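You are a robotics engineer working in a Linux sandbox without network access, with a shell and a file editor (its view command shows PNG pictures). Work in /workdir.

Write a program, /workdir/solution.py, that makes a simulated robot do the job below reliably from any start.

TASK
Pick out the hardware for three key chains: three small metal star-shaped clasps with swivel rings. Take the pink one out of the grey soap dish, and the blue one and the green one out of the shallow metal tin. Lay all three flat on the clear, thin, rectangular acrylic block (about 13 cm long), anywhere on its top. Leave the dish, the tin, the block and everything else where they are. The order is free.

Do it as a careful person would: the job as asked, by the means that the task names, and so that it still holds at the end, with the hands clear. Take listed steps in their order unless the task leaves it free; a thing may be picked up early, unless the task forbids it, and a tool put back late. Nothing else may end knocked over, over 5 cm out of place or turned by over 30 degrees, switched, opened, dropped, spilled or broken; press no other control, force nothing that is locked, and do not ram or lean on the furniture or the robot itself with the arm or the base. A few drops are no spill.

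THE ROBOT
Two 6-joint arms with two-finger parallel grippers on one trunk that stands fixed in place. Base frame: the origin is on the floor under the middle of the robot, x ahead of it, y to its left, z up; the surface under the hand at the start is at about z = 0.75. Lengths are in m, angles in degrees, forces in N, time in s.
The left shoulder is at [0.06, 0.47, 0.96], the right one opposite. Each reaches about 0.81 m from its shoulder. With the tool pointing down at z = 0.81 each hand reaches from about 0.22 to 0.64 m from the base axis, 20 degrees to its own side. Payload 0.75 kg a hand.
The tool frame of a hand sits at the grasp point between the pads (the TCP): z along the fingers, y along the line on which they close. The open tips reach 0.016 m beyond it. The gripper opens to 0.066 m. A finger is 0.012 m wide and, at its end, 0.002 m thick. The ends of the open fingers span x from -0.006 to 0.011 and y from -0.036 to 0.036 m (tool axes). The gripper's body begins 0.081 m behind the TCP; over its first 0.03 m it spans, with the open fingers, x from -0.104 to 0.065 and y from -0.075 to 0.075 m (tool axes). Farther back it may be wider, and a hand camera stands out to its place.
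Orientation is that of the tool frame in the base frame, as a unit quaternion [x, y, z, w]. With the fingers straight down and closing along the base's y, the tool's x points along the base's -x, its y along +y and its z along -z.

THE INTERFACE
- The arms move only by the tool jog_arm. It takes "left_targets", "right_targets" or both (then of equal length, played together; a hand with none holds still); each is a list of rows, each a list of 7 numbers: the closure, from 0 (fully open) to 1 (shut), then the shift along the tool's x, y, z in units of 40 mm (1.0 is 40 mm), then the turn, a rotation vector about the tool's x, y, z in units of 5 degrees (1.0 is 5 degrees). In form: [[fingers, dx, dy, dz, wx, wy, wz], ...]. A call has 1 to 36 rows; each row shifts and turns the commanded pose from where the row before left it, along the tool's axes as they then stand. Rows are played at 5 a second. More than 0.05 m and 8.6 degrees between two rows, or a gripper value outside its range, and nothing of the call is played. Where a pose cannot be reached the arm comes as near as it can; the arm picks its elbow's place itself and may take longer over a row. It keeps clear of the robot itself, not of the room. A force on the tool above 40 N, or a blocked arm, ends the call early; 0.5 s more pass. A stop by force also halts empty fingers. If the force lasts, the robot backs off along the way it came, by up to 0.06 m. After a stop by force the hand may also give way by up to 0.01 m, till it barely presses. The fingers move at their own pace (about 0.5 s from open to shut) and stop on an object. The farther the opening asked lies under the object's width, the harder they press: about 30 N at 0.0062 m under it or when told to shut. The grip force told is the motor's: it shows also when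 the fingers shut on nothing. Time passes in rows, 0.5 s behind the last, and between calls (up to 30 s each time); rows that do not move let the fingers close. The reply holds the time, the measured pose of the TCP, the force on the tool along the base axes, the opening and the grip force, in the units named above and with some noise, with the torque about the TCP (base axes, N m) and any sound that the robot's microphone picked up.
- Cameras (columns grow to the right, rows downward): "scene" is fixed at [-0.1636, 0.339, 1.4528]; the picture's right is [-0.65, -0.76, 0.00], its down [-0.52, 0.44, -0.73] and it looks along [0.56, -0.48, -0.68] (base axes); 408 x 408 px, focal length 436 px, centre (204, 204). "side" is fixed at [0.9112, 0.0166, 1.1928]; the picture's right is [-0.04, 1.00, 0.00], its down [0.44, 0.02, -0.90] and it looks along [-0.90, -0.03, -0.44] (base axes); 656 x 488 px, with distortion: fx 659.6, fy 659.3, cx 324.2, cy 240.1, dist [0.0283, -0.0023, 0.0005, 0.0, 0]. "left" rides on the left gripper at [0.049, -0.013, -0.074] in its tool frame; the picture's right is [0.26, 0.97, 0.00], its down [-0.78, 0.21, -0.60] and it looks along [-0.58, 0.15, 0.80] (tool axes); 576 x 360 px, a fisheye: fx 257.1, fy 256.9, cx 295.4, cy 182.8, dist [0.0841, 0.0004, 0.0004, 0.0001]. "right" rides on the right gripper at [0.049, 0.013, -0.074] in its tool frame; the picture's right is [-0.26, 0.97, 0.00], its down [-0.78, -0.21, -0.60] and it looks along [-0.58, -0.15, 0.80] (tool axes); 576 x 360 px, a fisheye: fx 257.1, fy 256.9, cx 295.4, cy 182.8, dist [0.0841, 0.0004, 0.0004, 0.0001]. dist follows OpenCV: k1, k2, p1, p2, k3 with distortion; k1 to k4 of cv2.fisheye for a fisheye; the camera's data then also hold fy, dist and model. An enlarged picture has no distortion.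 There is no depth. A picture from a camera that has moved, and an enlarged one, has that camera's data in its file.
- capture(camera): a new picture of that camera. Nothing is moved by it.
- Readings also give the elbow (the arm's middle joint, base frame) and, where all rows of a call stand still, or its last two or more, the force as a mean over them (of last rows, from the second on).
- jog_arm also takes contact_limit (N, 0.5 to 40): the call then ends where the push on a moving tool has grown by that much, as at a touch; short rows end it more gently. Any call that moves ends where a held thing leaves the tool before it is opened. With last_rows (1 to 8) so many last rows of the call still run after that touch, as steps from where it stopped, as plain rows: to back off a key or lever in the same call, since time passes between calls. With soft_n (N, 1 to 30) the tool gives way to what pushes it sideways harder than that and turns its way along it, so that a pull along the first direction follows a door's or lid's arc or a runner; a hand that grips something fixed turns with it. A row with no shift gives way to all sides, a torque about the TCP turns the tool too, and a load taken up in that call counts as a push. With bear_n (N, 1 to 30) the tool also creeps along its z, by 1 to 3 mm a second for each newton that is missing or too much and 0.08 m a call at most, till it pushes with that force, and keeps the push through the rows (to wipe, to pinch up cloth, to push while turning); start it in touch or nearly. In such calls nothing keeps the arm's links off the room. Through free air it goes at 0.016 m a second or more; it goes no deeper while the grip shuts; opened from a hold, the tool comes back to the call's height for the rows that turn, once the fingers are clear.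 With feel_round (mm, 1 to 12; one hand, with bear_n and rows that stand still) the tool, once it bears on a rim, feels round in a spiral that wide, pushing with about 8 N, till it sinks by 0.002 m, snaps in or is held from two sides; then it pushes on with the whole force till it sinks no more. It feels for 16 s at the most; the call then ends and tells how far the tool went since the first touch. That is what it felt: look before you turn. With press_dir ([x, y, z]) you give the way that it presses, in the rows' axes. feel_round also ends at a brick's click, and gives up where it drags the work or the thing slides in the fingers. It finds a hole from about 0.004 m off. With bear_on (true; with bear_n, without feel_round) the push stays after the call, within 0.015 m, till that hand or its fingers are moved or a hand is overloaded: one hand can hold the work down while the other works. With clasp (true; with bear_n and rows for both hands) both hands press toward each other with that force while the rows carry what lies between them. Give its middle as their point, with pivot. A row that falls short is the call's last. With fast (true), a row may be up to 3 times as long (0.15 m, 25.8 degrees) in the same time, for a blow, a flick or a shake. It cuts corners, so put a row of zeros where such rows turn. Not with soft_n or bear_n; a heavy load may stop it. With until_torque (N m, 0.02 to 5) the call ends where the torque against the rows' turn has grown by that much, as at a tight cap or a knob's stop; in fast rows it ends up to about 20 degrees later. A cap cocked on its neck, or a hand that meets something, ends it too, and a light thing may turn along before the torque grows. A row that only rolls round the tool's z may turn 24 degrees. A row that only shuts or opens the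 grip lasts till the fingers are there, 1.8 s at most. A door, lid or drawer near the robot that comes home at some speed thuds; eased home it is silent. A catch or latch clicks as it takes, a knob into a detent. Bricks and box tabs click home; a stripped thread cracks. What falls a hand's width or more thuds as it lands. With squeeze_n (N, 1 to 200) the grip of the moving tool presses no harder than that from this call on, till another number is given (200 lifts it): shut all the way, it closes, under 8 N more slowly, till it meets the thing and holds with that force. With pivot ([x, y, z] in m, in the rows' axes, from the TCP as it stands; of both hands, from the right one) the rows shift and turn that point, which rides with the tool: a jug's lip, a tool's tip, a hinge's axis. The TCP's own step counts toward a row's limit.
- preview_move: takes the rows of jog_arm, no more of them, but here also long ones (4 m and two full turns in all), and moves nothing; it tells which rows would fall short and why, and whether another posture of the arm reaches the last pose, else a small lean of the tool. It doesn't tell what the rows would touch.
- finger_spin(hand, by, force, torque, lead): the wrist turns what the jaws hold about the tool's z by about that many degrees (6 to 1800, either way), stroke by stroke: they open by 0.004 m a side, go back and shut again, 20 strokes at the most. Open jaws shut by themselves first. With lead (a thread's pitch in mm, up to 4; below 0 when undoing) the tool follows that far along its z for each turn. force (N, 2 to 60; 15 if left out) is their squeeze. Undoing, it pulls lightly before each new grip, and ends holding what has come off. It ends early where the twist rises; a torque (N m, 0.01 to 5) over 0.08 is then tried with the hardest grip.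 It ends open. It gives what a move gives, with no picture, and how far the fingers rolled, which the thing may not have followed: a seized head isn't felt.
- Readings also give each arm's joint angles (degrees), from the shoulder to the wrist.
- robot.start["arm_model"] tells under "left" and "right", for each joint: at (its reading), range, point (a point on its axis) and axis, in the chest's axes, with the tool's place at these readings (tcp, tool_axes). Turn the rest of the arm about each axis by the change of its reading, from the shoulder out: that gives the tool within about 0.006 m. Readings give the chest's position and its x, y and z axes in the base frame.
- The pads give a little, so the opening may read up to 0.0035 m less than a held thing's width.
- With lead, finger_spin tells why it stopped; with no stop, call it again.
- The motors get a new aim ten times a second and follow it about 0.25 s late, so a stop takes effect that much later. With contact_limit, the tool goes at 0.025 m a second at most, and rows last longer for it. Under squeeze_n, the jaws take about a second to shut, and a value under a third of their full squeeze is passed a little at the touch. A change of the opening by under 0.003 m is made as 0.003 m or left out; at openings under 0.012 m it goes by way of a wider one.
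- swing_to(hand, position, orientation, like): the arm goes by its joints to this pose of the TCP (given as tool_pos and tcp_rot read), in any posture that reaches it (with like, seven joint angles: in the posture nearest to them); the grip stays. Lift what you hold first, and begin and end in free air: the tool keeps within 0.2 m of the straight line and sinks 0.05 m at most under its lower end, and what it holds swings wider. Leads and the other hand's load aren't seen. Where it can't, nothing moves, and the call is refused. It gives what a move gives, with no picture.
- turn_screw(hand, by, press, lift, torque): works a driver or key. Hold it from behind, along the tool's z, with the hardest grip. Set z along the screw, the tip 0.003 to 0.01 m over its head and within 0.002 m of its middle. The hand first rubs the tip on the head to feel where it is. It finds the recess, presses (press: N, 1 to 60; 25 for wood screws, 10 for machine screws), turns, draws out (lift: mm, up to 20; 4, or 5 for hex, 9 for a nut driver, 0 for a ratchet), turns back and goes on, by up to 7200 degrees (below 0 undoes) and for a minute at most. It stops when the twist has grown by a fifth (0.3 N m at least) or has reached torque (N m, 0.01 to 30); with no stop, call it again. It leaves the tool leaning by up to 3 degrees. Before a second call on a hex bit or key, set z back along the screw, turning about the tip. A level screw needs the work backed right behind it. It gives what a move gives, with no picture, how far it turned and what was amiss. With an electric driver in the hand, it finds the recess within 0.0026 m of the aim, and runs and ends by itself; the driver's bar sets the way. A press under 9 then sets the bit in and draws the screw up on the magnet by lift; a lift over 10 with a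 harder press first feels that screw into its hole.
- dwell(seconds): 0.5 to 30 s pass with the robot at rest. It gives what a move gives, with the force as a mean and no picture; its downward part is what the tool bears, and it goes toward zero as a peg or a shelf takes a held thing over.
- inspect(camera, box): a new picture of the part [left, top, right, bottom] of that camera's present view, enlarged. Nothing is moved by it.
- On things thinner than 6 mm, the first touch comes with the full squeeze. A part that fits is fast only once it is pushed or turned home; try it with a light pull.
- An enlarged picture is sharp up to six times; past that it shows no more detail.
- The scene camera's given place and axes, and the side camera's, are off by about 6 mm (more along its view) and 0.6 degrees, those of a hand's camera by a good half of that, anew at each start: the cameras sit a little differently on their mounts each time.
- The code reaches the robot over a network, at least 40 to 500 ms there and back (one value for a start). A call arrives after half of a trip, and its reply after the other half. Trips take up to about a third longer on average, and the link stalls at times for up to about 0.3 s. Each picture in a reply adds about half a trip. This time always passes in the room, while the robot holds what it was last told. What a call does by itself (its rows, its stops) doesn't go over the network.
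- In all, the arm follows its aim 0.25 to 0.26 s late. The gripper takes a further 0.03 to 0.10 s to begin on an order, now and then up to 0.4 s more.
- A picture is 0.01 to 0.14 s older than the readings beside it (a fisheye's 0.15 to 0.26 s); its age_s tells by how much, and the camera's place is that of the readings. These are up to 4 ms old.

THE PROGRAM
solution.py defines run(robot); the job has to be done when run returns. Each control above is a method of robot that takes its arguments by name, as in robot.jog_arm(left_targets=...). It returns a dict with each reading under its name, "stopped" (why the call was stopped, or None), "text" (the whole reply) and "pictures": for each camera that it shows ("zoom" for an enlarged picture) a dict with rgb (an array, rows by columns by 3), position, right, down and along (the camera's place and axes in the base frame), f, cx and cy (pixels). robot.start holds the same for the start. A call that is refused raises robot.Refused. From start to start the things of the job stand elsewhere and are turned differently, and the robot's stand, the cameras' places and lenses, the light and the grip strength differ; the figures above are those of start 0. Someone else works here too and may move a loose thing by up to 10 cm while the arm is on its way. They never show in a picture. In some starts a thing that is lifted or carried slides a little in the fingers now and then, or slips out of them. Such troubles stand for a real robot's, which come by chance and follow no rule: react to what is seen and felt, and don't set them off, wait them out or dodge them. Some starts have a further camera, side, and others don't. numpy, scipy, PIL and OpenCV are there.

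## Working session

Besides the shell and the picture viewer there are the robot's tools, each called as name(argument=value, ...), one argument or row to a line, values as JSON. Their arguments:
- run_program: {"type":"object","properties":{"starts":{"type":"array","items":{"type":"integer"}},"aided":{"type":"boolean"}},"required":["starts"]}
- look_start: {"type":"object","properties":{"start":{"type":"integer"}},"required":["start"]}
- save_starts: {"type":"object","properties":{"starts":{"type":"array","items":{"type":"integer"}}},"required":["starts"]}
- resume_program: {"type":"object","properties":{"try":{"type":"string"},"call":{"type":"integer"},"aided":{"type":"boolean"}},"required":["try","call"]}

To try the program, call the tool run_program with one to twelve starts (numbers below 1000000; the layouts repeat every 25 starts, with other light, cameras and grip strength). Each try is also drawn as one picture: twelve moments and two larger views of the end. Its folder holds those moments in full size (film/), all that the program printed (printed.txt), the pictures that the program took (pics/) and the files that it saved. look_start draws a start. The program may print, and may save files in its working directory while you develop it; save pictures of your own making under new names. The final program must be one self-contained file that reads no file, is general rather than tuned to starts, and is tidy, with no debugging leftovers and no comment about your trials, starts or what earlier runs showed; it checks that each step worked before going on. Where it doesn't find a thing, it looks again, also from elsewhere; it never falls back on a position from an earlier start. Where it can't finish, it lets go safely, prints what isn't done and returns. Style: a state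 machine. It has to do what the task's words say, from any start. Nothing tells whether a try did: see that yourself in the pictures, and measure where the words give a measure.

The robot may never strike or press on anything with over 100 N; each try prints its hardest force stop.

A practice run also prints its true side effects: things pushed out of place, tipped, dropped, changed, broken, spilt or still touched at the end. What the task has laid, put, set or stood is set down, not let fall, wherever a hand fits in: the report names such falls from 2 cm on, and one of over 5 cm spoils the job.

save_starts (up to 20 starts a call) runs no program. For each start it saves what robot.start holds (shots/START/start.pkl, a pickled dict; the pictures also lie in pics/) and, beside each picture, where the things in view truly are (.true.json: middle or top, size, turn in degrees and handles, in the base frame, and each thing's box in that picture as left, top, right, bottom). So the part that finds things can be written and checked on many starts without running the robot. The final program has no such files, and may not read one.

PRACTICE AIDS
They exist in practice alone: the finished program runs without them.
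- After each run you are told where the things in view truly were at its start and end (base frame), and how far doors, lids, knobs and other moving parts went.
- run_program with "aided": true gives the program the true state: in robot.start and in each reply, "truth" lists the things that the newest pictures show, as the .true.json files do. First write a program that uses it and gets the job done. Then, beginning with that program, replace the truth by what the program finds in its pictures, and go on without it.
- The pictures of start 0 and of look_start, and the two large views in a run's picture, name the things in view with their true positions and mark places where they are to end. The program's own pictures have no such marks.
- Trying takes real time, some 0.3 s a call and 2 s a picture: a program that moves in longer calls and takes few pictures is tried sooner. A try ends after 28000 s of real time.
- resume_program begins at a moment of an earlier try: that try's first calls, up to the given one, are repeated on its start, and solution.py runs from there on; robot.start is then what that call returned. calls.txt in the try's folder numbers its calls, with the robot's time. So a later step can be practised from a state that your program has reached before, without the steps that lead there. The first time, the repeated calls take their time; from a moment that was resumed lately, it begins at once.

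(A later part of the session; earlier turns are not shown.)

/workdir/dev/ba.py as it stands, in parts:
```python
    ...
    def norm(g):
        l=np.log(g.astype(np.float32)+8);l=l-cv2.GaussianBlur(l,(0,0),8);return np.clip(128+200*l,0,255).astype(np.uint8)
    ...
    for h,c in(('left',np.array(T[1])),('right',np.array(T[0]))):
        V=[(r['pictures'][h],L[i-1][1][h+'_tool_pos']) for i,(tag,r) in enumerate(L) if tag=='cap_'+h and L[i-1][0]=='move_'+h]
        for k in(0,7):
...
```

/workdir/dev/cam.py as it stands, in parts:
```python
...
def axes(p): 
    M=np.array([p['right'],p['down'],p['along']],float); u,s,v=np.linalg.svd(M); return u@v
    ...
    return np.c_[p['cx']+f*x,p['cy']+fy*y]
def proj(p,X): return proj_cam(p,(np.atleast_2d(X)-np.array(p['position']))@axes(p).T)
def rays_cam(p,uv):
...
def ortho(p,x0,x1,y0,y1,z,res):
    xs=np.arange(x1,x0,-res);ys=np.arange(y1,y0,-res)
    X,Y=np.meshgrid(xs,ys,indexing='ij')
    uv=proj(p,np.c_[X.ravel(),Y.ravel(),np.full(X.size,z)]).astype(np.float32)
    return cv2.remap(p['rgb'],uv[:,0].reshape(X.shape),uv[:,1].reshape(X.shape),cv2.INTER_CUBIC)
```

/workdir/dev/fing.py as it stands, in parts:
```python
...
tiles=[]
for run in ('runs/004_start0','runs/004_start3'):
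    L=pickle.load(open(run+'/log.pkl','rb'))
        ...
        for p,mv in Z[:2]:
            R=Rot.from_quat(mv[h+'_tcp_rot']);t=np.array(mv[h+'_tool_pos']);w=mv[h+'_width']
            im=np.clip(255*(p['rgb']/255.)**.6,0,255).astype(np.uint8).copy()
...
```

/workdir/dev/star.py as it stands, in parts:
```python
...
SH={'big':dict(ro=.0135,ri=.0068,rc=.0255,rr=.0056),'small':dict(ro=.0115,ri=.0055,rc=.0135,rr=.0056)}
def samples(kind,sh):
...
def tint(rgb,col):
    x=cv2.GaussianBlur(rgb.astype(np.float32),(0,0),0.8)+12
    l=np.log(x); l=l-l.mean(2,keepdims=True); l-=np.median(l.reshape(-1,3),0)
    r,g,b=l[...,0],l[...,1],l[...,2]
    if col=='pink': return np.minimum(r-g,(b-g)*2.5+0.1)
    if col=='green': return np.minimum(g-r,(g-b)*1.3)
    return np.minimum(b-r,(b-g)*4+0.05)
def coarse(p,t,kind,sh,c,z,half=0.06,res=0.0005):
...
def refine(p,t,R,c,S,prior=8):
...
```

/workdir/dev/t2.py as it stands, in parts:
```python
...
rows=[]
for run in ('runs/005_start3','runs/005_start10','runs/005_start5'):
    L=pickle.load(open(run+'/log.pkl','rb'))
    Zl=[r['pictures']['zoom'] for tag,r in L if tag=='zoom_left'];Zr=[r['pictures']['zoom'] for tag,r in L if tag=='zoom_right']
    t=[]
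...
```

View /workdir/dev/a.png

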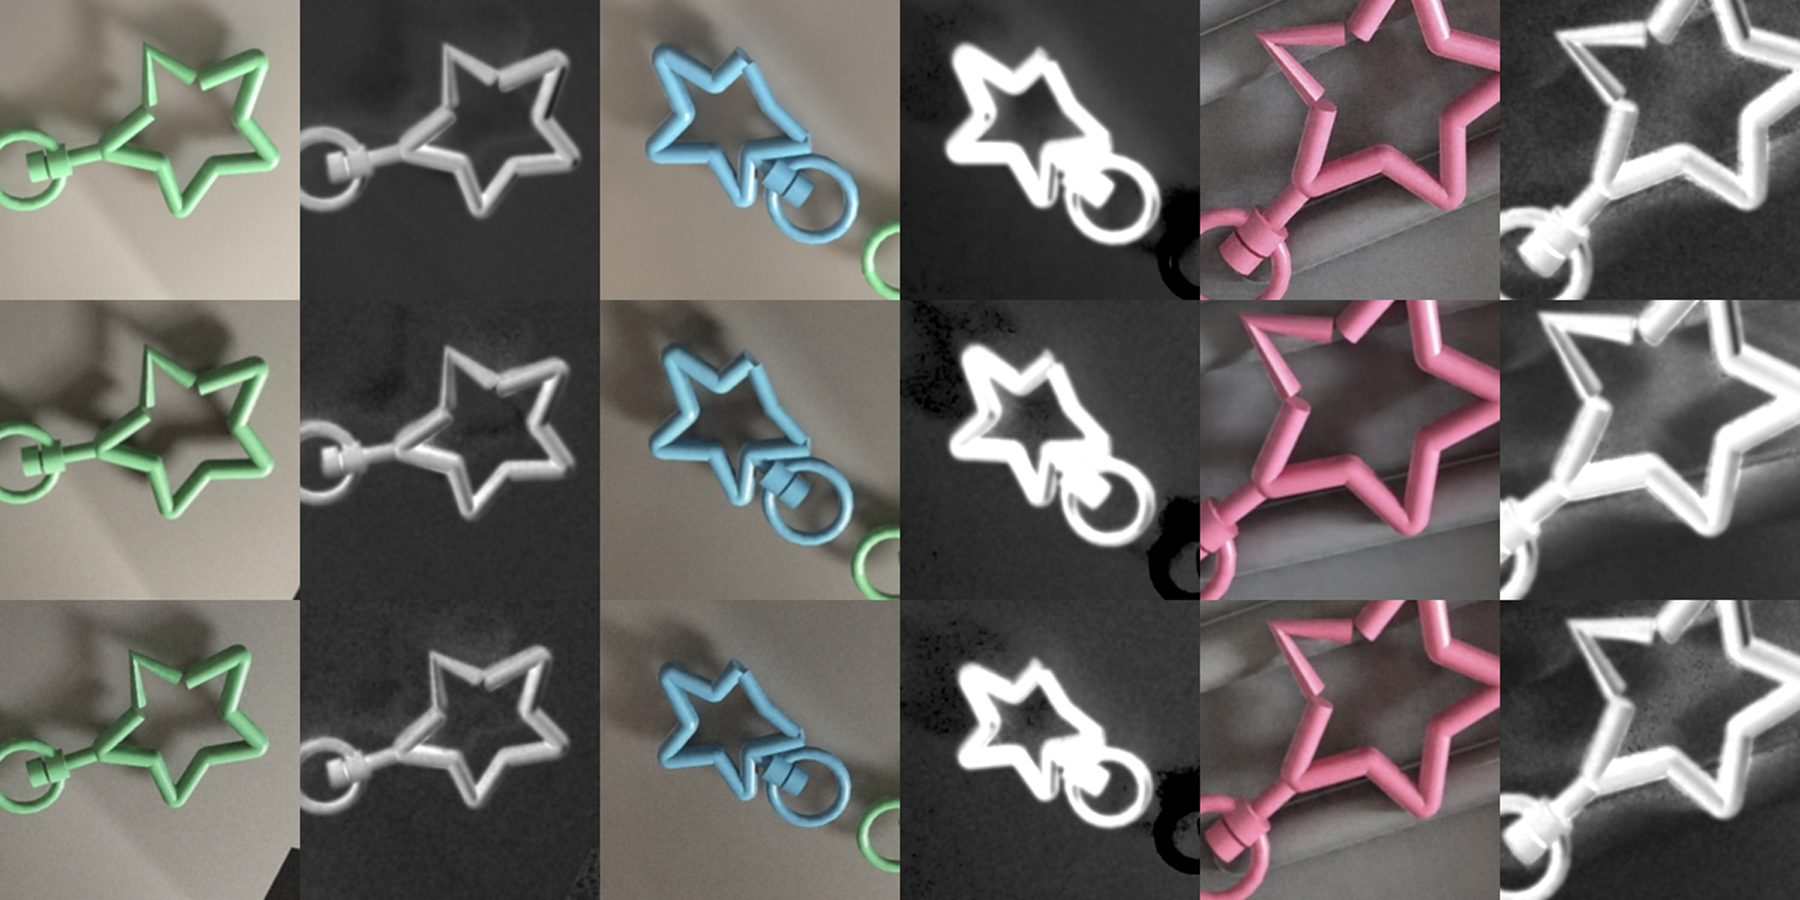

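```bash
cd /workdir; cat > dev/fing2.py <<'E'
import sys; sys.path.insert(0,'/workdir/dev')
from cam import *
from scipy.optimize import least_squares
from scipy.ndimage import map_coordinates
# finger model: tip corner at (X0, w/2, .016)
X0=0.007
def edges(par,w):
    wid,th,a,b,c,dy=par;out=[]
    for s in(-1,1):
        A=np.array([X0,s*(w/2+dy),.016]);B=A-[wid,0,0];C=A+[0,s*th,0]
        out+=[(B+np.array([c,0,-1])*.012,B,s),(B,A,s),(C,C+np.array([a,s*b,-1])*.012,s)]
    return out
def pts(par,w,n=8):
    P=[];T=[];S=[]
    for a,b,s in edges(par,w):
        for t in np.linspace(.12,.88,n): P.append(a+(b-a)*t);T.append(b-a);S.append(s)
    return np.array(P),np.array(T),np.array(S)
D=[]
for run in ('runs/004_start0','runs/004_start3','runs/005_start3','runs/005_start10','runs/005_start5'):
    L=pickle.load(open(run+'/log.pkl','rb'))
    for h in('left','right'):
        Z=[(r['pictures']['zoom'],L[i-2][1]) for i,(tag,r) in enumerate(L) if tag=='zoom_'+h]
        Z=Z[8:10] if '004' in run else [(Z[0][0],L[0][1])]
        for p,mv in Z:
            R=Rot.from_quat(mv[h+'_tcp_rot']);t=np.array(mv[h+'_tool_pos'])
            q=dict(p,position=R.inv().apply(p['position']-t),**{k:R.inv().apply(p[k]) for k in('right','down','along')})
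            D.append(dict(q=q,w=mv[h+'_width'],key=(run[-2:],h),g=np.log(cv2.GaussianBlur(p['rgb'].mean(2),(0,0),.7)+20)))
par=np.array([.0097,.0016,.3,.35,-.3,0])
def meas(d,par,off,L):
    P,T,S=pts(par,d['w']);u=proj(d['q'],P+off);t=proj(d['q'],P+off+T*1e-3)-u;t/=np.linalg.norm(t,axis=1)[:,None];n=np.c_[-t[:,1],t[:,0]]*-S[:,None]
    s=np.arange(-L,L,.25);pr=map_coordinates(d['g'],[u[:,1:]+n[:,1:]*s,u[:,:1]+n[:,:1]*s],order=1,mode='nearest');g=np.gradient(pr,axis=1)
    k=np.abs(g).argmax(1);return u+n*s[k][:,None],n,g[np.arange(len(k)),k]
for d in D:
    best=(-9,)
    P,T,S=pts(par,d['w']);u=proj(d['q'],P);t=proj(d['q'],P+T*1e-3)-u;t/=np.linalg.norm(t,axis=1)[:,None];n=np.c_[-t[:,1],t[:,0]]*-S[:,None]
    for off in np.mgrid[-6:6.1:.5,-6:6.1:.5,-8:8.1:2].reshape(3,-1).T*1e-3:
        u=proj(d['q'],P+off);a=u+3*n;b=u-3*n
        v=np.clip(map_coordinates(d['g'],a.T[::-1],order=0,mode='nearest')-map_coordinates(d['g'],b.T[::-1],order=0,mode='nearest'),-.5,.5).mean()
        if abs(v)>best[0]: best=(abs(v),off,v)
    d['off']=best[1];print(d['key'],best)
for L in(15,8,4,3):
    M=[meas(d,par,d['off'],L) for d in D]
    def res(x): return np.concatenate([((proj(d['q'],pts(x[:6],d['w'])[0]+x[6+3*i:9+3*i])-M[i][0])*M[i][1]).sum(1) for i,d in enumerate(D)])
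    r=least_squares(res,np.r_[par,np.ravel([d['off'] for d in D])],loss='cauchy',f_scale=L/6,x_scale='jac');par=r.x[:6]
    for i,d in enumerate(D): d['off']=r.x[6+3*i:9+3*i]
    print(np.round(par,5),np.median(np.abs(r.fun)))
for d in D: print(d['key'],d['w'],np.round(d['off']*1000,2),np.round(d['q']['position']*1000,1))
print(np.mean([d['off'] for d in D],0))
E
time python3 dev/fing2.py
```

```text
('t0', 'left') (np.float64(0.4447027323319281), array([-0.0025,  0.002 ,  0.002 ]), np.float64(0.4447027323319281))
('t0', 'left') (np.float64(0.38148622540998883), array([-0.0025,  0.0025,  0.002 ]), np.float64(0.38148622540998883))
('t0', 'right') (np.float64(0.3949427115000596), array([ 0.0025,  0.0005, -0.006 ]), np.float64(0.3949427115000596))
('t0', 'right') (np.float64(0.3453130281389614), array([ 0.0025,  0.0005, -0.006 ]), np.float64(0.3453130281389614))
('t3', 'left') (np.float64(0.42652259737847364), array([ 0.002, -0.004, -0.004]), np.float64(0.42652259737847364))
('t3', 'left') (np.float64(0.3695964423199527), array([ 0.002, -0.004, -0.004]), np.float64(0.3695964423199527))
('t3', 'right') (np.float64(0.4020531058852142), array([ 0.0025,  0.    , -0.002 ]), np.float64(0.4020531058852142))
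('t3', 'right') (np.float64(0.3225965329847123), array([ 0.002 , -0.0005, -0.002 ]), np.float64(0.3225965329847123))
('t3', 'left') (np.float64(0.3976085096197976), array([ 0.0015, -0.0035, -0.004 ]), np.float64(0.3976085096197976))
('t3', 'right') (np.float64(0.42750349561046236), array([ 0.003,  0.001, -0.004]), np.float64(0.42750349561046236))
('10', 'left') (np.float64(0.36680145506657236), array([ 0.004, -0.001, -0.006]), np.float64(0.36680145506657236))
('10', 'right') (np.float64(0.43775264221661364), array([0.0045, 0.0005, 0.    ]), np.float64(0.43775264221661364))
('t5', 'left') (np.float64(0.31258124994172926), array([-0.0015,  0.0045,  0.002 ]), np.float64(0.31258124994172926))
('t5', 'right') (np.float64(0.06289314438978784), array([0.0025, 0.0045, 0.002 ]), np.float64(-0.06289314438978784))
[ 0.00987  0.00334  0.24457  0.34222 -0.14162  0.00101] 0.7459315278330279
[ 0.00976  0.00279  0.23426  0.36901 -0.16837  0.00051] 0.5421385290718722
[ 0.00992  0.00291  0.20104  0.44035 -0.19417  0.0011 ] 0.36152936056087914
[ 0.00989  0.00288  0.197    0.44884 -0.19227  0.00097] 0.33031347610440576
('t0', 'left') 0.0659 [-4.04  2.55  5.21] [ 48.4 -13.6 -74.4]
('t0', 'left') 0.033 [-5.91  3.7   8.65] [ 48.3 -13.2 -74.1]
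('t0', 'right') 0.0659 [ 1.2   0.45 -4.32] [ 48.5  13.1 -74.5]
('t0', 'right') 0.033 [-0.08 -0.21 -0.64] [ 48.5  13.2 -74.3]
('t3', 'left') 0.0659 [ 0.4  -3.44 -1.1 ] [ 49.1 -12.8 -74.3]
('t3', 'left') 0.033 [-0.84 -3.39  1.93] [ 49.4 -13.  -74.2]
('t3', 'right') 0.0659 [ 1.23 -0.24 -0.1 ] [ 48.6  12.5 -74.4]
('t3', 'right') 0.033 [-0.3  -1.13  3.02] [ 48.3  12.  -74.4]
('t3', 'left') 0.0659 [ 0.38 -3.2  -1.19] [ 49.  -12.5 -74.4]
('t3', 'right') 0.0659 [ 1.46  0.42 -0.95] [ 48.2  13.4 -75.6]
('10', 'left') 0.0659 [ 3.01 -0.77 -2.81] [ 48.7 -12.4 -74.4]
('10', 'right') 0.0659 [3.25 0.09 3.62] [ 48.7  13.  -74.1]
('t5', 'left') 0.066 [-3.06  4.87  5.75] [ 48.1 -12.  -74.4]
('t5', 'right') 0.066 [1.75 4.48 5.37] [ 35.9   2.5 -71.7]
[-0.00011085  0.00029876  0.00160272]
real	0m13.838s
user	0m20.048s
sys	0m0.271s
```

```bash
cd /workdir; python3 - <<'E'
s=open('dev/fing2.py').read()
s=s.replace("[(Z[0][0],L[0][1])]","[(Z[0][0],L[0][1])] if not(run[-1]=='5' and h=='right') else []")
s=s.replace("par=np.array([.0097,.0016,.3,.35,-.3,0])","par=np.array([.0097,.0016,.2,.5,-.2,0])")
s=s[:s.index("for L in(15")]+'''
keys=sorted(set(d['key'] for d in D));offs=np.array([np.mean([d['off'] for d in D if d['key']==k],0) for k in keys])
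for L in(15,8,6,4,3):
    M=[meas(d,par,offs[keys.index(d['key'])],L) for d in D]
    def res(x): return np.concatenate([((proj(d['q'],pts(x[:6],d['w'])[0]+x[6:].reshape(-1,3)[keys.index(d['key'])])-M[i][0])*M[i][1]).sum(1) for i,d in enumerate(D)])
    r=least_squares(res,np.r_[par,offs.ravel()],loss='cauchy',f_scale=L/4,x_scale='jac');par=r.x[:6];offs=r.x[6:].reshape(-1,3)
    print(np.round(par,5),np.median(np.abs(r.fun)))
for k,o in zip(keys,offs): print(k,np.round(o*1000,2))
print(offs.mean(0))
T=[]
for d in D[:12]:
    im=d['q']['rgb'].copy()
    for u in proj(d['q'],pts(par,d['w'])[0]+offs[keys.index(d['key'])]): cv2.circle(im,(int(u[0]*8),int(u[1]*8)),12,(255,0,0),-1,shift=3)
    T.append(im[180:540])
cv2.imwrite('dev/a.png',np.vstack([np.hstack(T[i:i+3]) for i in range(0,12,3)])[...,::-1])
'''
open('dev/fing2.py','w').write(s)
E
python3 dev/fing2.py | tail -16
```

```text
('10', 'left') (np.float64(0.3722862664236919), array([ 0.0045, -0.001 , -0.006 ]), np.float64(0.3722862664236919))
('10', 'right') (np.float64(0.47773305667774557), array([0.0045, 0.0005, 0.    ]), np.float64(0.47773305667774557))
('t5', 'left') (np.float64(0.32299034559016543), array([-0.002 ,  0.0045,  0.004 ]), np.float64(0.32299034559016543))
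[ 9.7800e-03  2.2300e-03  2.0972e-01  4.3549e-01 -1.5645e-01  5.0000e-05] 1.365679927790039
[ 9.7500e-03  2.3000e-03  2.2589e-01  3.9410e-01 -1.5884e-01  1.5000e-04] 1.124356353638069
[ 9.8200e-03  2.1600e-03  2.1870e-01  4.1148e-01 -1.6579e-01  2.1000e-04] 0.9637649846651484
[ 9.8200e-03  2.1800e-03  2.1092e-01  4.2557e-01 -1.8719e-01  2.8000e-04] 0.7054264878608405
[ 9.8000e-03  2.1100e-03  2.0366e-01  4.5219e-01 -1.9788e-01  2.5000e-04] 0.6194500946673168
('10', 'left') [ 3.99 -1.02 -4.68]
('10', 'right') [4.19 0.37 1.56]
('t0', 'left') [-3.55  2.95  4.5 ]
('t0', 'right') [ 2.21  0.71 -5.43]
('t3', 'left') [ 1.46 -3.67 -2.93]
('t3', 'right') [ 2.18  0.01 -1.97]
('t5', 'left') [-1.98  4.51  3.77]
[ 0.00121461  0.00055093 -0.00073983]
```

View /workdir/dev/a.png

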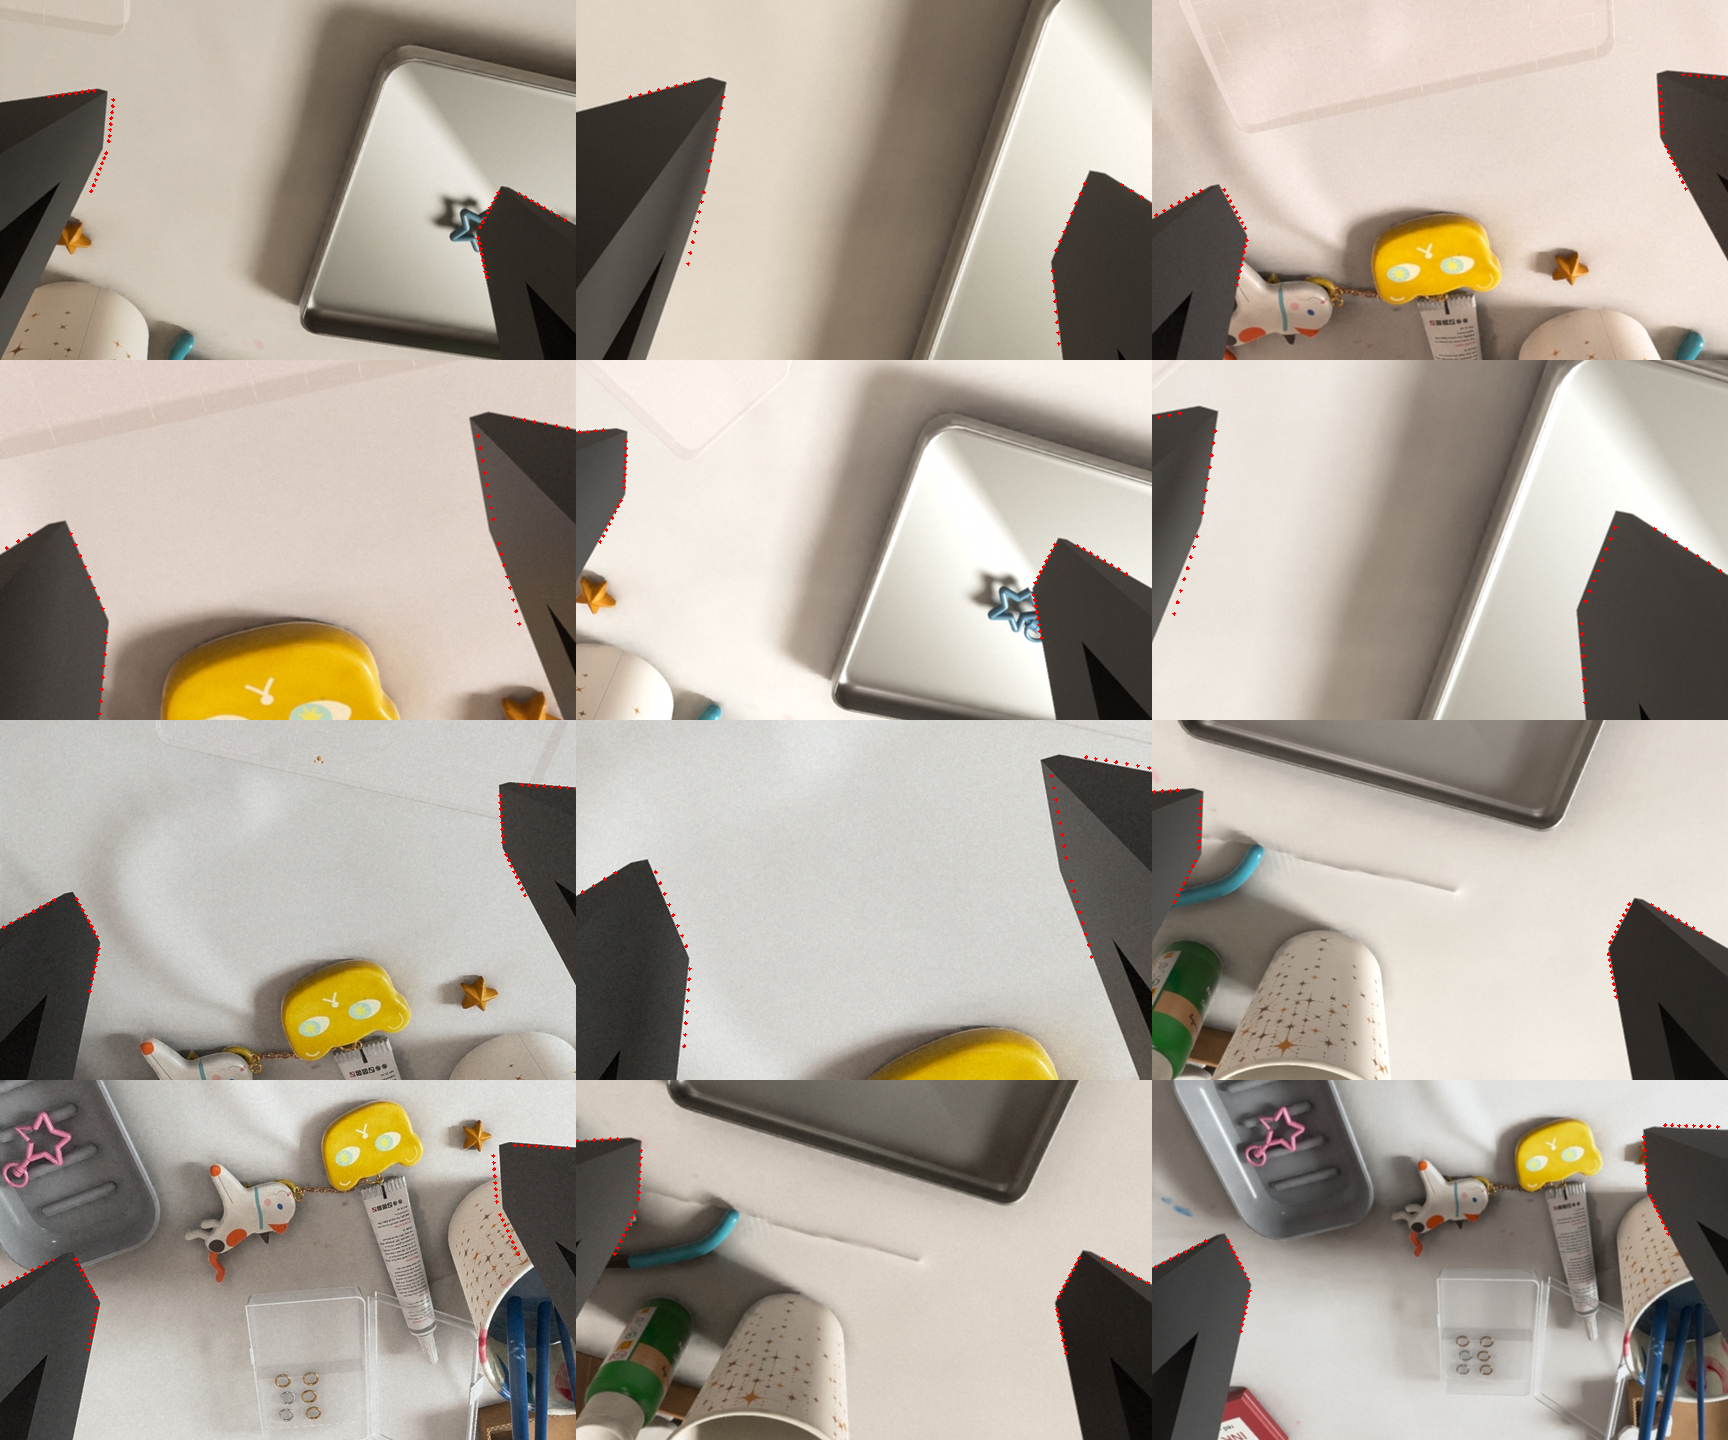

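```bash
cd /workdir; python3 - <<'E'
import sys; sys.path.insert(0,'/workdir/dev')
from cam import *
for h in('left','right'):
    A=[];Pp=[];dd=[]
    for run in ('runs/004_start0','runs/004_start3','runs/005_start3','runs/005_start10'):
        L=pickle.load(open(run+'/log.pkl','rb'))
        for i,(tag,r) in enumerate(L):
            if tag=='cap_'+h and L[i-1][0]=='move_'+h:
                p=r['pictures'][h];mv=L[i-1][1];R=Rot.from_quat(mv[h+'_tcp_rot'])
                A.append(R.inv()*Rot.from_matrix(axes(p).T));Pp.append(R.inv().apply(p['position']-mv[h+'_tool_pos']))
                if L[i+1][0]=='zoom_'+h:
                    z=L[i+1][1]['pictures']['zoom'];dd.append(np.r_[(z['position']-p['position'])*1000,np.degrees(Rot.from_matrix(axes(z).T@axes(p)).as_rotvec())])
    A=Rot.concatenate(A);m=A.mean()
    print(h,np.round(m.as_matrix().T,4),np.round(np.mean(Pp,0),5),np.std(Pp,0),np.degrees((m.inv()*A).as_rotvec()).std(0),np.std(dd,0),m.as_quat())
    S=[]
    for s in range(12):
        d=pickle.load(open(f'/workdir/shots/{s}/start.pkl','rb'));p=d['pictures'][h];R=Rot.from_quat(d[h+'_tcp_rot'])
        S.append(np.r_[(R.inv().apply(p['position']-d[h+'_tool_pos'])-np.mean(Pp,0))*1000,np.degrees((m.inv()*R.inv()*Rot.from_matrix(axes(p).T)).as_rotvec())])
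    print(np.round(np.mean(S,0),2),np.round(np.std(S,0),2))
E
```

```text
left [[ 0.2564  0.9666 -0.    ]
 [-0.7755  0.2057 -0.5969]
 [-0.577   0.1531  0.8023]] [ 0.04887 -0.01283 -0.07434] [0.00040547 0.00042324 0.00019219] [0.04462019 0.04130925 0.0418969 ] [0.0557086  0.05149374 0.04535499 0.00485066 0.00525835 0.00549021] [ 0.24920548  0.19170154 -0.57881984 -0.75240597]
[-0.31 -0.01 -0.02  0.04  0.05 -0.  ] [0.4  0.57 0.27 0.06 0.07 0.08]
right [[-2.554e-01  9.668e-01 -2.000e-04]
 [-7.756e-01 -2.051e-01 -5.969e-01]
 [-5.772e-01 -1.523e-01  8.023e-01]] [ 0.04872  0.01273 -0.07445] [0.00033873 0.00034997 0.00017478] [0.04730913 0.04774814 0.0470221 ] [0.05831564 0.06432675 0.06014746 0.00567256 0.00643241 0.01337474] [ 0.19192227  0.24903924 -0.75212656 -0.57918127]
[-0.19  0.17  0.02  0.01 -0.01 -0.01] [0.42 0.32 0.35 0.07 0.07 0.06]
```

```bash
cd /workdir; cat >> dev/cam.py <<'E'
MOUNT={'left':(Rot.from_quat([0.24920548,0.19170154,-0.57881984,-0.75240597]),np.array([0.0488,-0.0128,-0.0744])),
       'right':(Rot.from_quat([0.19192227,0.24903924,-0.75212656,-0.57918127]),np.array([0.0488,0.0128,-0.0744]))}
def intool(p,h):
    M=MOUNT[h][0].as_matrix().T
    return dict(p,position=MOUNT[h][1],right=M[0],down=M[1],along=M[2])
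def toolpose(p,h):
    R=Rot.from_matrix(axes(p).T)*MOUNT[h][0].inv(); return R,np.array(p['position'])-R.apply(MOUNT[h][1])
E
python3 - <<'E'
s=open('/workdir/dev/fing2.py').read()
s=s.replace("D.append(dict(q=q,","D.append(dict(q=intool(p,h),")
s=s.replace("wid,th,a,b,c,dy=par","wid,th,a,b,c,dy,e=par").replace("np.array([c,0,-1])","np.array([c,s*e,-1])").replace(",-.2,0])",",-.2,0,.05])").replace("x[:6]","x[:7]").replace("x[6:]","x[7:]")
open('/workdir/dev/fing2.py','w').write(s)
E
python3 dev/fing2.py | tail -13
```

```text
  9.9840e-02] 0.41893828801138233
[ 9.6500e-03  2.4800e-03  2.0712e-01  4.2118e-01 -3.5853e-01 -1.9000e-04
  1.0001e-01] 0.3971105609567222
[ 9.6500e-03  2.5100e-03  2.0164e-01  4.2449e-01 -3.5707e-01 -1.9000e-04
  9.9720e-02] 0.29374451110417066
('10', 'left') [ 4.44 -1.54 -5.68]
('10', 'right') [4.54 0.06 0.1 ]
('t0', 'left') [-2.04  2.98  1.83]
('t0', 'right') [ 3.05  0.38 -6.57]
('t3', 'left') [ 1.61 -3.84 -4.23]
('t3', 'right') [ 3.    0.38 -3.09]
('t5', 'left') [-0.89  3.3   2.61]
[ 0.00195803  0.00024569 -0.00214893]
```

```bash
cd /workdir; cat > dev/mv.py <<'E'
import sys; sys.path.insert(0,'/workdir/dev')
from star import *
SH['big']=dict(ro=.0135,ri=.0068,rc=.0252,rr=.0056);SH['small']=dict(ro=.0108,ri=.0050,rc=.0161,rr=.0056)
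def fpts(w,n=8):
    P=[];T=[];S=[]
    for s in(-1,1):
        A=np.array([.008,s*(w/2-.0002),.016]);B=A-[.00965,0,0];C=A+[0,s*.0025,0]
        for a,b in[(B+np.array([-.357,s*.1,-1])*.012,B),(B,A),(C,C+np.array([.2,s*.425,-1])*.012)]:
            for t in np.linspace(.12,.88,n): P.append(a+(b-a)*t);T.append(b-a);S.append(s)
    return np.array(P),np.array(T),np.array(S)
def calib(p,h,w):
    q=intool(p,h);g=np.log(cv2.GaussianBlur(p['rgb'].mean(2),(0,0),.7)+20)
    P,T,S=fpts(w);u=proj(q,P);t=proj(q,P+T*1e-3)-u;t/=np.linalg.norm(t,axis=1)[:,None];n=np.c_[-t[:,1],t[:,0]]*-S[:,None]
    O=np.mgrid[-8:8.1:.5,-8:8.1:.5,-9:9.1:1.5].reshape(3,-1).T*1e-3
    U=proj(q,(P[None]+O[:,None]).reshape(-1,3)).reshape(len(O),-1,2)
    f=lambda a:map_coordinates(g,[a[...,1],a[...,0]],order=0,mode='nearest')
    v=np.clip(f(U+3*n)-f(U-3*n),-.5,.5).mean(1);off=O[v.argmax()]
    for L in(6,4,3):
        u=proj(q,P+off);s=np.arange(-L,L,.25);pr=np.gradient(map_coordinates(g,[u[:,1:]+n[:,1:]*s,u[:,:1]+n[:,:1]*s],order=1,mode='nearest'),axis=1)
        m=u+n*s[pr.argmax(1)][:,None]
        off=least_squares(lambda x:((proj(q,P+x)-m)*n).sum(1),off,loss='cauchy',x_scale=1e-3).x
    return off
def chroma(rgb,col):
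    x=cv2.GaussianBlur(rgb.astype(np.float32),(0,0),0.7)
    x=x/np.median(x.reshape(-1,3),0); r,g,b=x[...,0],x[...,1],x[...,2]
    t={'pink':r-g,'green':g-.5*(r+b),'blue':b-r}[col]
    return t/np.percentile(t[t>.3*t.max()],75)*.3
def load():
  sets=[]
  for run in ('runs/005_start3','runs/005_start10','runs/005_start5'):
    L=pickle.load(open(run+'/log.pkl','rb'))
    T=sorted([t['centre'] for t in L[0][1]['truth'] if t['name']=='star key clasp'],key=lambda c:c[1]);TR=dict(pink=T[0],blue=T[1],green=T[2])
    for h in('left','right'):
        Z=[r['pictures']['zoom'] for tag,r in L if tag=='zoom_'+h]
        off=calib(Z[0],h,.0659);print(run,h,np.round(off*1000,1))
        for k in(1,8):
          for col in (('blue','green') if h=='left' else ('pink',)):
            kind='small' if col=='blue' else 'big';V=[]
            for p in Z[k:k+7]:
                Rt,pt=toolpose(p,h);p=dict(p,position=p['position']-Rt.apply(off))
                t=tint(p['rgb'],col);R,c,v=coarse(p,t,kind,SH[kind],TR[col],TR[col][2])
                S=list(samples(kind,SH[kind]));S[2]=np.where(S[3]<10,.0014,.001)
                R,c,m,n,ok,wd,rms=refine(p,chroma(p['rgb'],col),R,c,S)
                if v>.6 and ok.sum()>40: V.append(dict(p={a:b for a,b in p.items() if a!='rgb'},tcp=pt,R=R,c=c,m=m,n=n,ok=ok,rms=rms))
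            sets.append(dict(name=f'{run[9:]} {h} {k} {col}',col=col,kind=kind,V=V,true=np.array(TR[col])))
  pickle.dump(sets,open('/workdir/dev/sets.pkl','wb'))
if __name__=='__main__': load()
E
time python3 dev/mv.py
cat > dev/mv2.py <<'E'
import sys; sys.path.insert(0,'/workdir/dev')
from mv import *
sets=pickle.load(open('dev/sets.pkl','rb'))
def solve(s,use,sp=.0005,sr=.1,shp=.0003,base=None):
    V=[s['V'][i] for i in use if i<len(s['V'])];P,T,W,G=samples(s['kind'],SH[s['kind']]);N=np.c_[-T[:,1],T[:,0],0*T[:,0]];nv=len(V)
    if base is not None: P=P+N*base[:,None]
    R0=Rot.from_euler('z',V[-1]['R'].as_euler('zyx')[0]);c0=V[-1]['c']
    def res(x):
        X=(Rot.from_rotvec(x[3:6])*R0).apply(P+N*x[9+6*nv:,None])+c0+x[6:9];out=[]
        for j,v in enumerate(V):
            d=x[9+6*j:15+6*j];E=Rot.from_rotvec(x[:3]+d[:3]);ok=v['ok']
            out.append(((proj(v['p'],E.inv().apply(X[ok]-v['tcp']-d[3:])+v['tcp'])-v['m'][ok])*v['n'][ok]).sum(1)/.6)
        d=x[9:9+6*nv].reshape(-1,6)
        return np.r_[np.concatenate(out),d[:,:3].ravel()/np.radians(sr),d[:,3:].ravel()/sp,x[9+6*nv:]/shp]
    x=np.zeros(9+6*nv+len(P));nr=sum(v['ok'].sum() for v in V)
    for it in range(10):
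        f=res(x);J=np.array([(res(x+e)-f)/1e-7 for e in np.eye(len(x))*1e-7]).T;w=1/(1+(f/(20 if it<2 else 2))**2);w[nr:]=1
        x=x-np.linalg.solve(J.T@(J*w[:,None]),J.T@(w*f))
    R=Rot.from_rotvec(x[3:6])*R0
    return x,R,c0+x[6:9],np.median(np.abs(res(x)[:nr]))*.6,x[9+6*nv:],x[9:9+6*nv].reshape(-1,6)
if __name__=='__main__':
  B={}
  for s in sets:
    x,R,c,m,o,d=solve(s,range(7))
    B.setdefault(s['col'],[]).append(o)
    print(s['name'],len(s['V']),'E',np.round(np.degrees(x[:3]),1),'star zyx',np.round(R.as_euler('zyx',degrees=True),1),'pos',np.round((c-s['true'])*1000,1),'med',round(m,2),'dev',np.round(np.abs(d[:,3:]).max()*1000,1))
  for k,v in B.items(): print(k,np.round(np.mean(v,0)*1000,2),np.round(np.std(v,0).mean()*1000,3))
E
time python3 dev/mv2.py
```

```text
runs/005_start3 left [ 0.7 -3.9 -4.2]
runs/005_start3 right [ 2.   0.4 -3. ]
runs/005_start10 left [ 3.5 -1.6 -5.8]
runs/005_start10 right [3.6 0.1 0.1]
runs/005_start5 left [-1.8  3.2  2.4]
runs/005_start5 right [ 1.8 -4.6  0.7]
start3 left 1 blue 7 E [1.6 0.1 1.4] star zyx [58.1  1.1 -0.1] pos [-1.3 -0.9 -1.4] med 0.22 dev 0.8
start3 left 1 green 7 E [1.5 0.1 1.3] star zyx [-59.6  -1.1   0.2] pos [ 0.2 -1.2 -1.6] med 0.22 dev 0.8
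start3 left 8 blue 7 E [1.1 0.3 1.3] star zyx [58.8 -1.5 -0.2] pos [-0.5 -2.9 -1.7] med 0.26 dev 0.6
start3 left 8 green 7 E [1.5 0.6 1.2] star zyx [-60.1   0.   -0.4] pos [ 0.1 -1.1 -0.4] med 0.17 dev 0.5
start3 right 1 pink 7 E [ 4.5  4.3 -7.6] star zyx [-65.   -0.2   2.9] pos [ 0.3  1.9 -3.4] med 0.2 dev 1.2
start3 right 8 pink 7 E [ 5.6  4.8 -7.9] star zyx [-65.3   2.6   1.8] pos [-3.8  3.9 -2. ] med 0.26 dev 1.3
start10 left 1 blue 7 E [-3.7  1.6  3.1] star zyx [58.1  2.7 -1.3] pos [ 0.   1.6 -2.1] med 0.16 dev 0.7
start10 left 1 green 7 E [-3.5  1.4  3.1] star zyx [-59.3   1.7  -0.8] pos [ 1.9  1.7 -3.5] med 0.25 dev 1.0
start10 left 8 blue 7 E [-3.7  1.3  2.8] star zyx [58.2  0.2 -2.1] pos [-3.  -1.2 -2.4] med 0.17 dev 1.5
start10 left 8 green 7 E [-3.4  1.3  2.9] star zyx [-60.2   1.3  -0.7] pos [-1.2 -0.4 -3.1] med 0.24 dev 1.4
start10 right 1 pink 7 E [-4.3 -0.4  1. ] star zyx [-64.   -2.5   0. ] pos [-2.4  3.5 -0.8] med 0.19 dev 1.0
start10 right 8 pink 7 E [-4.1  0.3  0.9] star zyx [-64.7  -1.2  -0.9] pos [-0.3  2.9  0.6] med 0.2 dev 1.7
start5 left 1 blue 7 E [-2.7 -0.8 -5.5] star zyx [58.   2.6 -1.1] pos [ 1.   5.2 -0.3] med 0.14 dev 0.9
start5 left 1 green 7 E [-2.5 -0.9 -5.5] star zyx [-59.4   2.4  -1.7] pos [ 3.   5.2 -1.9] med 0.25 dev 0.9
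start5 left 8 blue 7 E [-1.8 -2.5 -5.4] star zyx [58.5 -1.  -1. ] pos [ 0.   2.5 -1.6] med 0.19 dev 1.7
start5 left 8 green 7 E [-1.5 -2.2 -5.5] star zyx [-60.2   2.   -1.1] pos [ 0.8  3.7 -1.2] med 0.21 dev 1.4
start5 right 1 pink 7 E [ 1.2 -0.8 -1.7] star zyx [-64.8  -1.5   0.9] pos [ 1.6 -4.2 -0.5] med 0.18 dev 0.8
start5 right 8 pink 7 E [ 0.9 -0.9 -1.4] star zyx [-64.8  -0.6  -0.7] pos [ 0.  -4.7 -0.3] med 0.16 dev 0.9
blue [ 1.12  0.45  0.23  0.16  0.24  0.14  0.02 -0.09 -0.16 -0.27  0.22 -0.08
  0.02  0.02  0.01 -0.03 -0.14 -0.26 -0.38 -0.5  -0.38 -0.31 -0.01  0.1
  0.11 -0.06 -0.16 -0.27 -0.4  -0.29 -0.26  0.11  0.43  0.66  0.24 -0.79
 -0.84 -0.94 -1.04 -1.14  0.14  0.32  0.47  0.58  0.62  0.64  0.66  0.64
  0.6   0.53  0.37  0.17 -0.03 -0.23 -0.42 -0.55 -0.6 ] 0.111
green [ 0.14  0.11  0.21  0.13  0.06  0.08  0.02 -0.02 -0.06 -0.14 -0.06  0.12
  0.23  0.1   0.1  -0.1  -0.01 -0.14 -0.31 -0.62 -0.16 -0.15 -0.15 -0.15
 -0.16  0.27  0.38  0.27  0.23  0.42 -0.11  0.12  0.21  0.21  0.24  0.18
  0.05 -0.01 -0.08 -0.26  0.01  0.14  0.17  0.16  0.15  0.15  0.13  0.16
  0.22  0.19  0.14  0.09  0.06  0.06  0.06  0.07  0.06] 0.148
pink [-0.17  0.02  0.03  0.02  0.01  0.08  0.05  0.03 -0.04 -0.29 -0.14  0.01
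  0.05  0.06  0.05 -0.12 -0.13 -0.14 -0.18 -0.53 -0.13 -0.08 -0.08 -0.09
 -0.09  0.19  0.19  0.19  0.09 -0.12 -0.21 -0.03  0.   -0.02 -0.   -0.11
 -0.11 -0.12 -0.16 -0.34 -0.02 -0.01  0.    0.04  0.06  0.08  0.08  0.09
  0.15  0.22  0.19  0.11  0.02 -0.05 -0.11 -0.14 -0.1 ] 0.086
real	0m45.557s
user	0m45.905s
sys	0m0.391s

real	0m8.244s
user	0m16.067s
sys	0m0.076s
```

```bash
cd /workdir; cat > dev/t3.py <<'E'
import sys; sys.path.insert(0,'/workdir/dev')
from cam import *
rows=[]
for run,h in (('runs/005_start3','left'),('runs/005_start10','right'),('runs/005_start5','right')):
    L=pickle.load(open(run+'/log.pkl','rb'))
    Z=[r['pictures']['zoom'] for tag,r in L if tag=='zoom_'+h][15:]
    rows.append(np.hstack([cv2.resize(p['rgb'],(432,432),interpolation=cv2.INTER_AREA) for p in Z]))
cv2.imwrite('dev/a.png',np.vstack(rows)[...,::-1])
E
python3 dev/t3.py
```

```text
(no output)
```

View /workdir/dev/a.png

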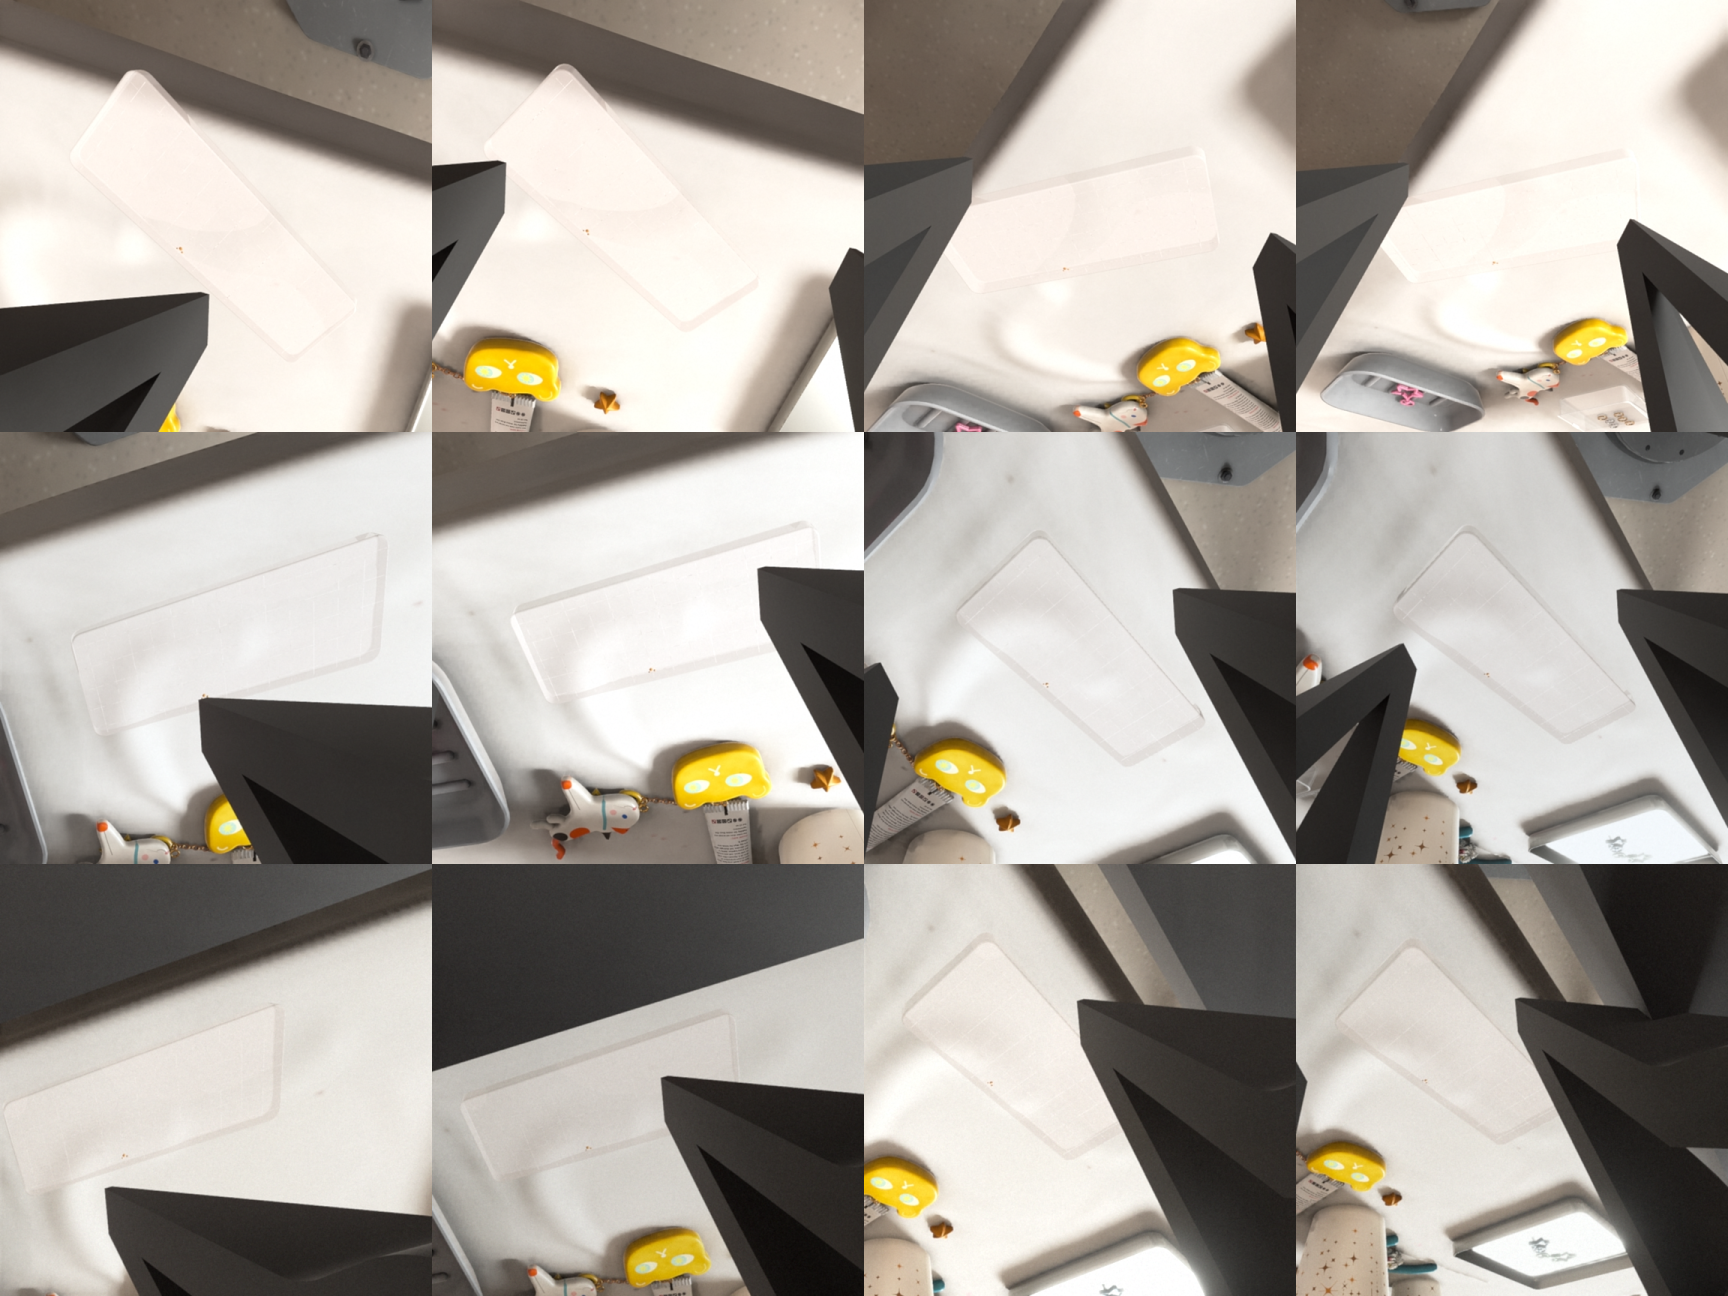

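```bash
cd /workdir; cat > dev/t4.py <<'E'
import sys; sys.path.insert(0,'/workdir/dev')
from cam import *
rows=[]
for run,h in (('runs/005_start3','left'),('runs/005_start10','right'),('runs/005_start5','right')):
    L=pickle.load(open(run+'/log.pkl','rb'))
    B=[t for t in L[0][1]['truth'] if 'top' in t][0]['top']
    Z=[r['pictures']['zoom'] for tag,r in L if tag=='zoom_'+h][15:]
    W=[r['pictures'][h] for tag,r in L if tag=='cap_'+h][15:]
    t=[]
    for p in (Z[1],Z[2],W[1]):
        o=ortho(p,B[0]-.09,B[0]+.09,B[1]-.09,B[1]+.09,.757,.0006).astype(np.float32)[:300,:300]
        l=np.log(cv2.GaussianBlur(o,(0,0),.8)+10)
        c=cv2.GaussianBlur(l[...,0]-l[...,1],(0,0),1);c-=np.median(c)
        g=l.mean(2);g=g-cv2.GaussianBlur(g,(0,0),5)
        t+=[np.clip(128+c*3000,0,255),np.clip(128+g*5000,0,255)]
    rows.append(np.hstack(t))
cv2.imwrite('dev/a.png',np.vstack(rows).astype(np.uint8))
E
python3 dev/t4.py
```

```text
(no output)
```

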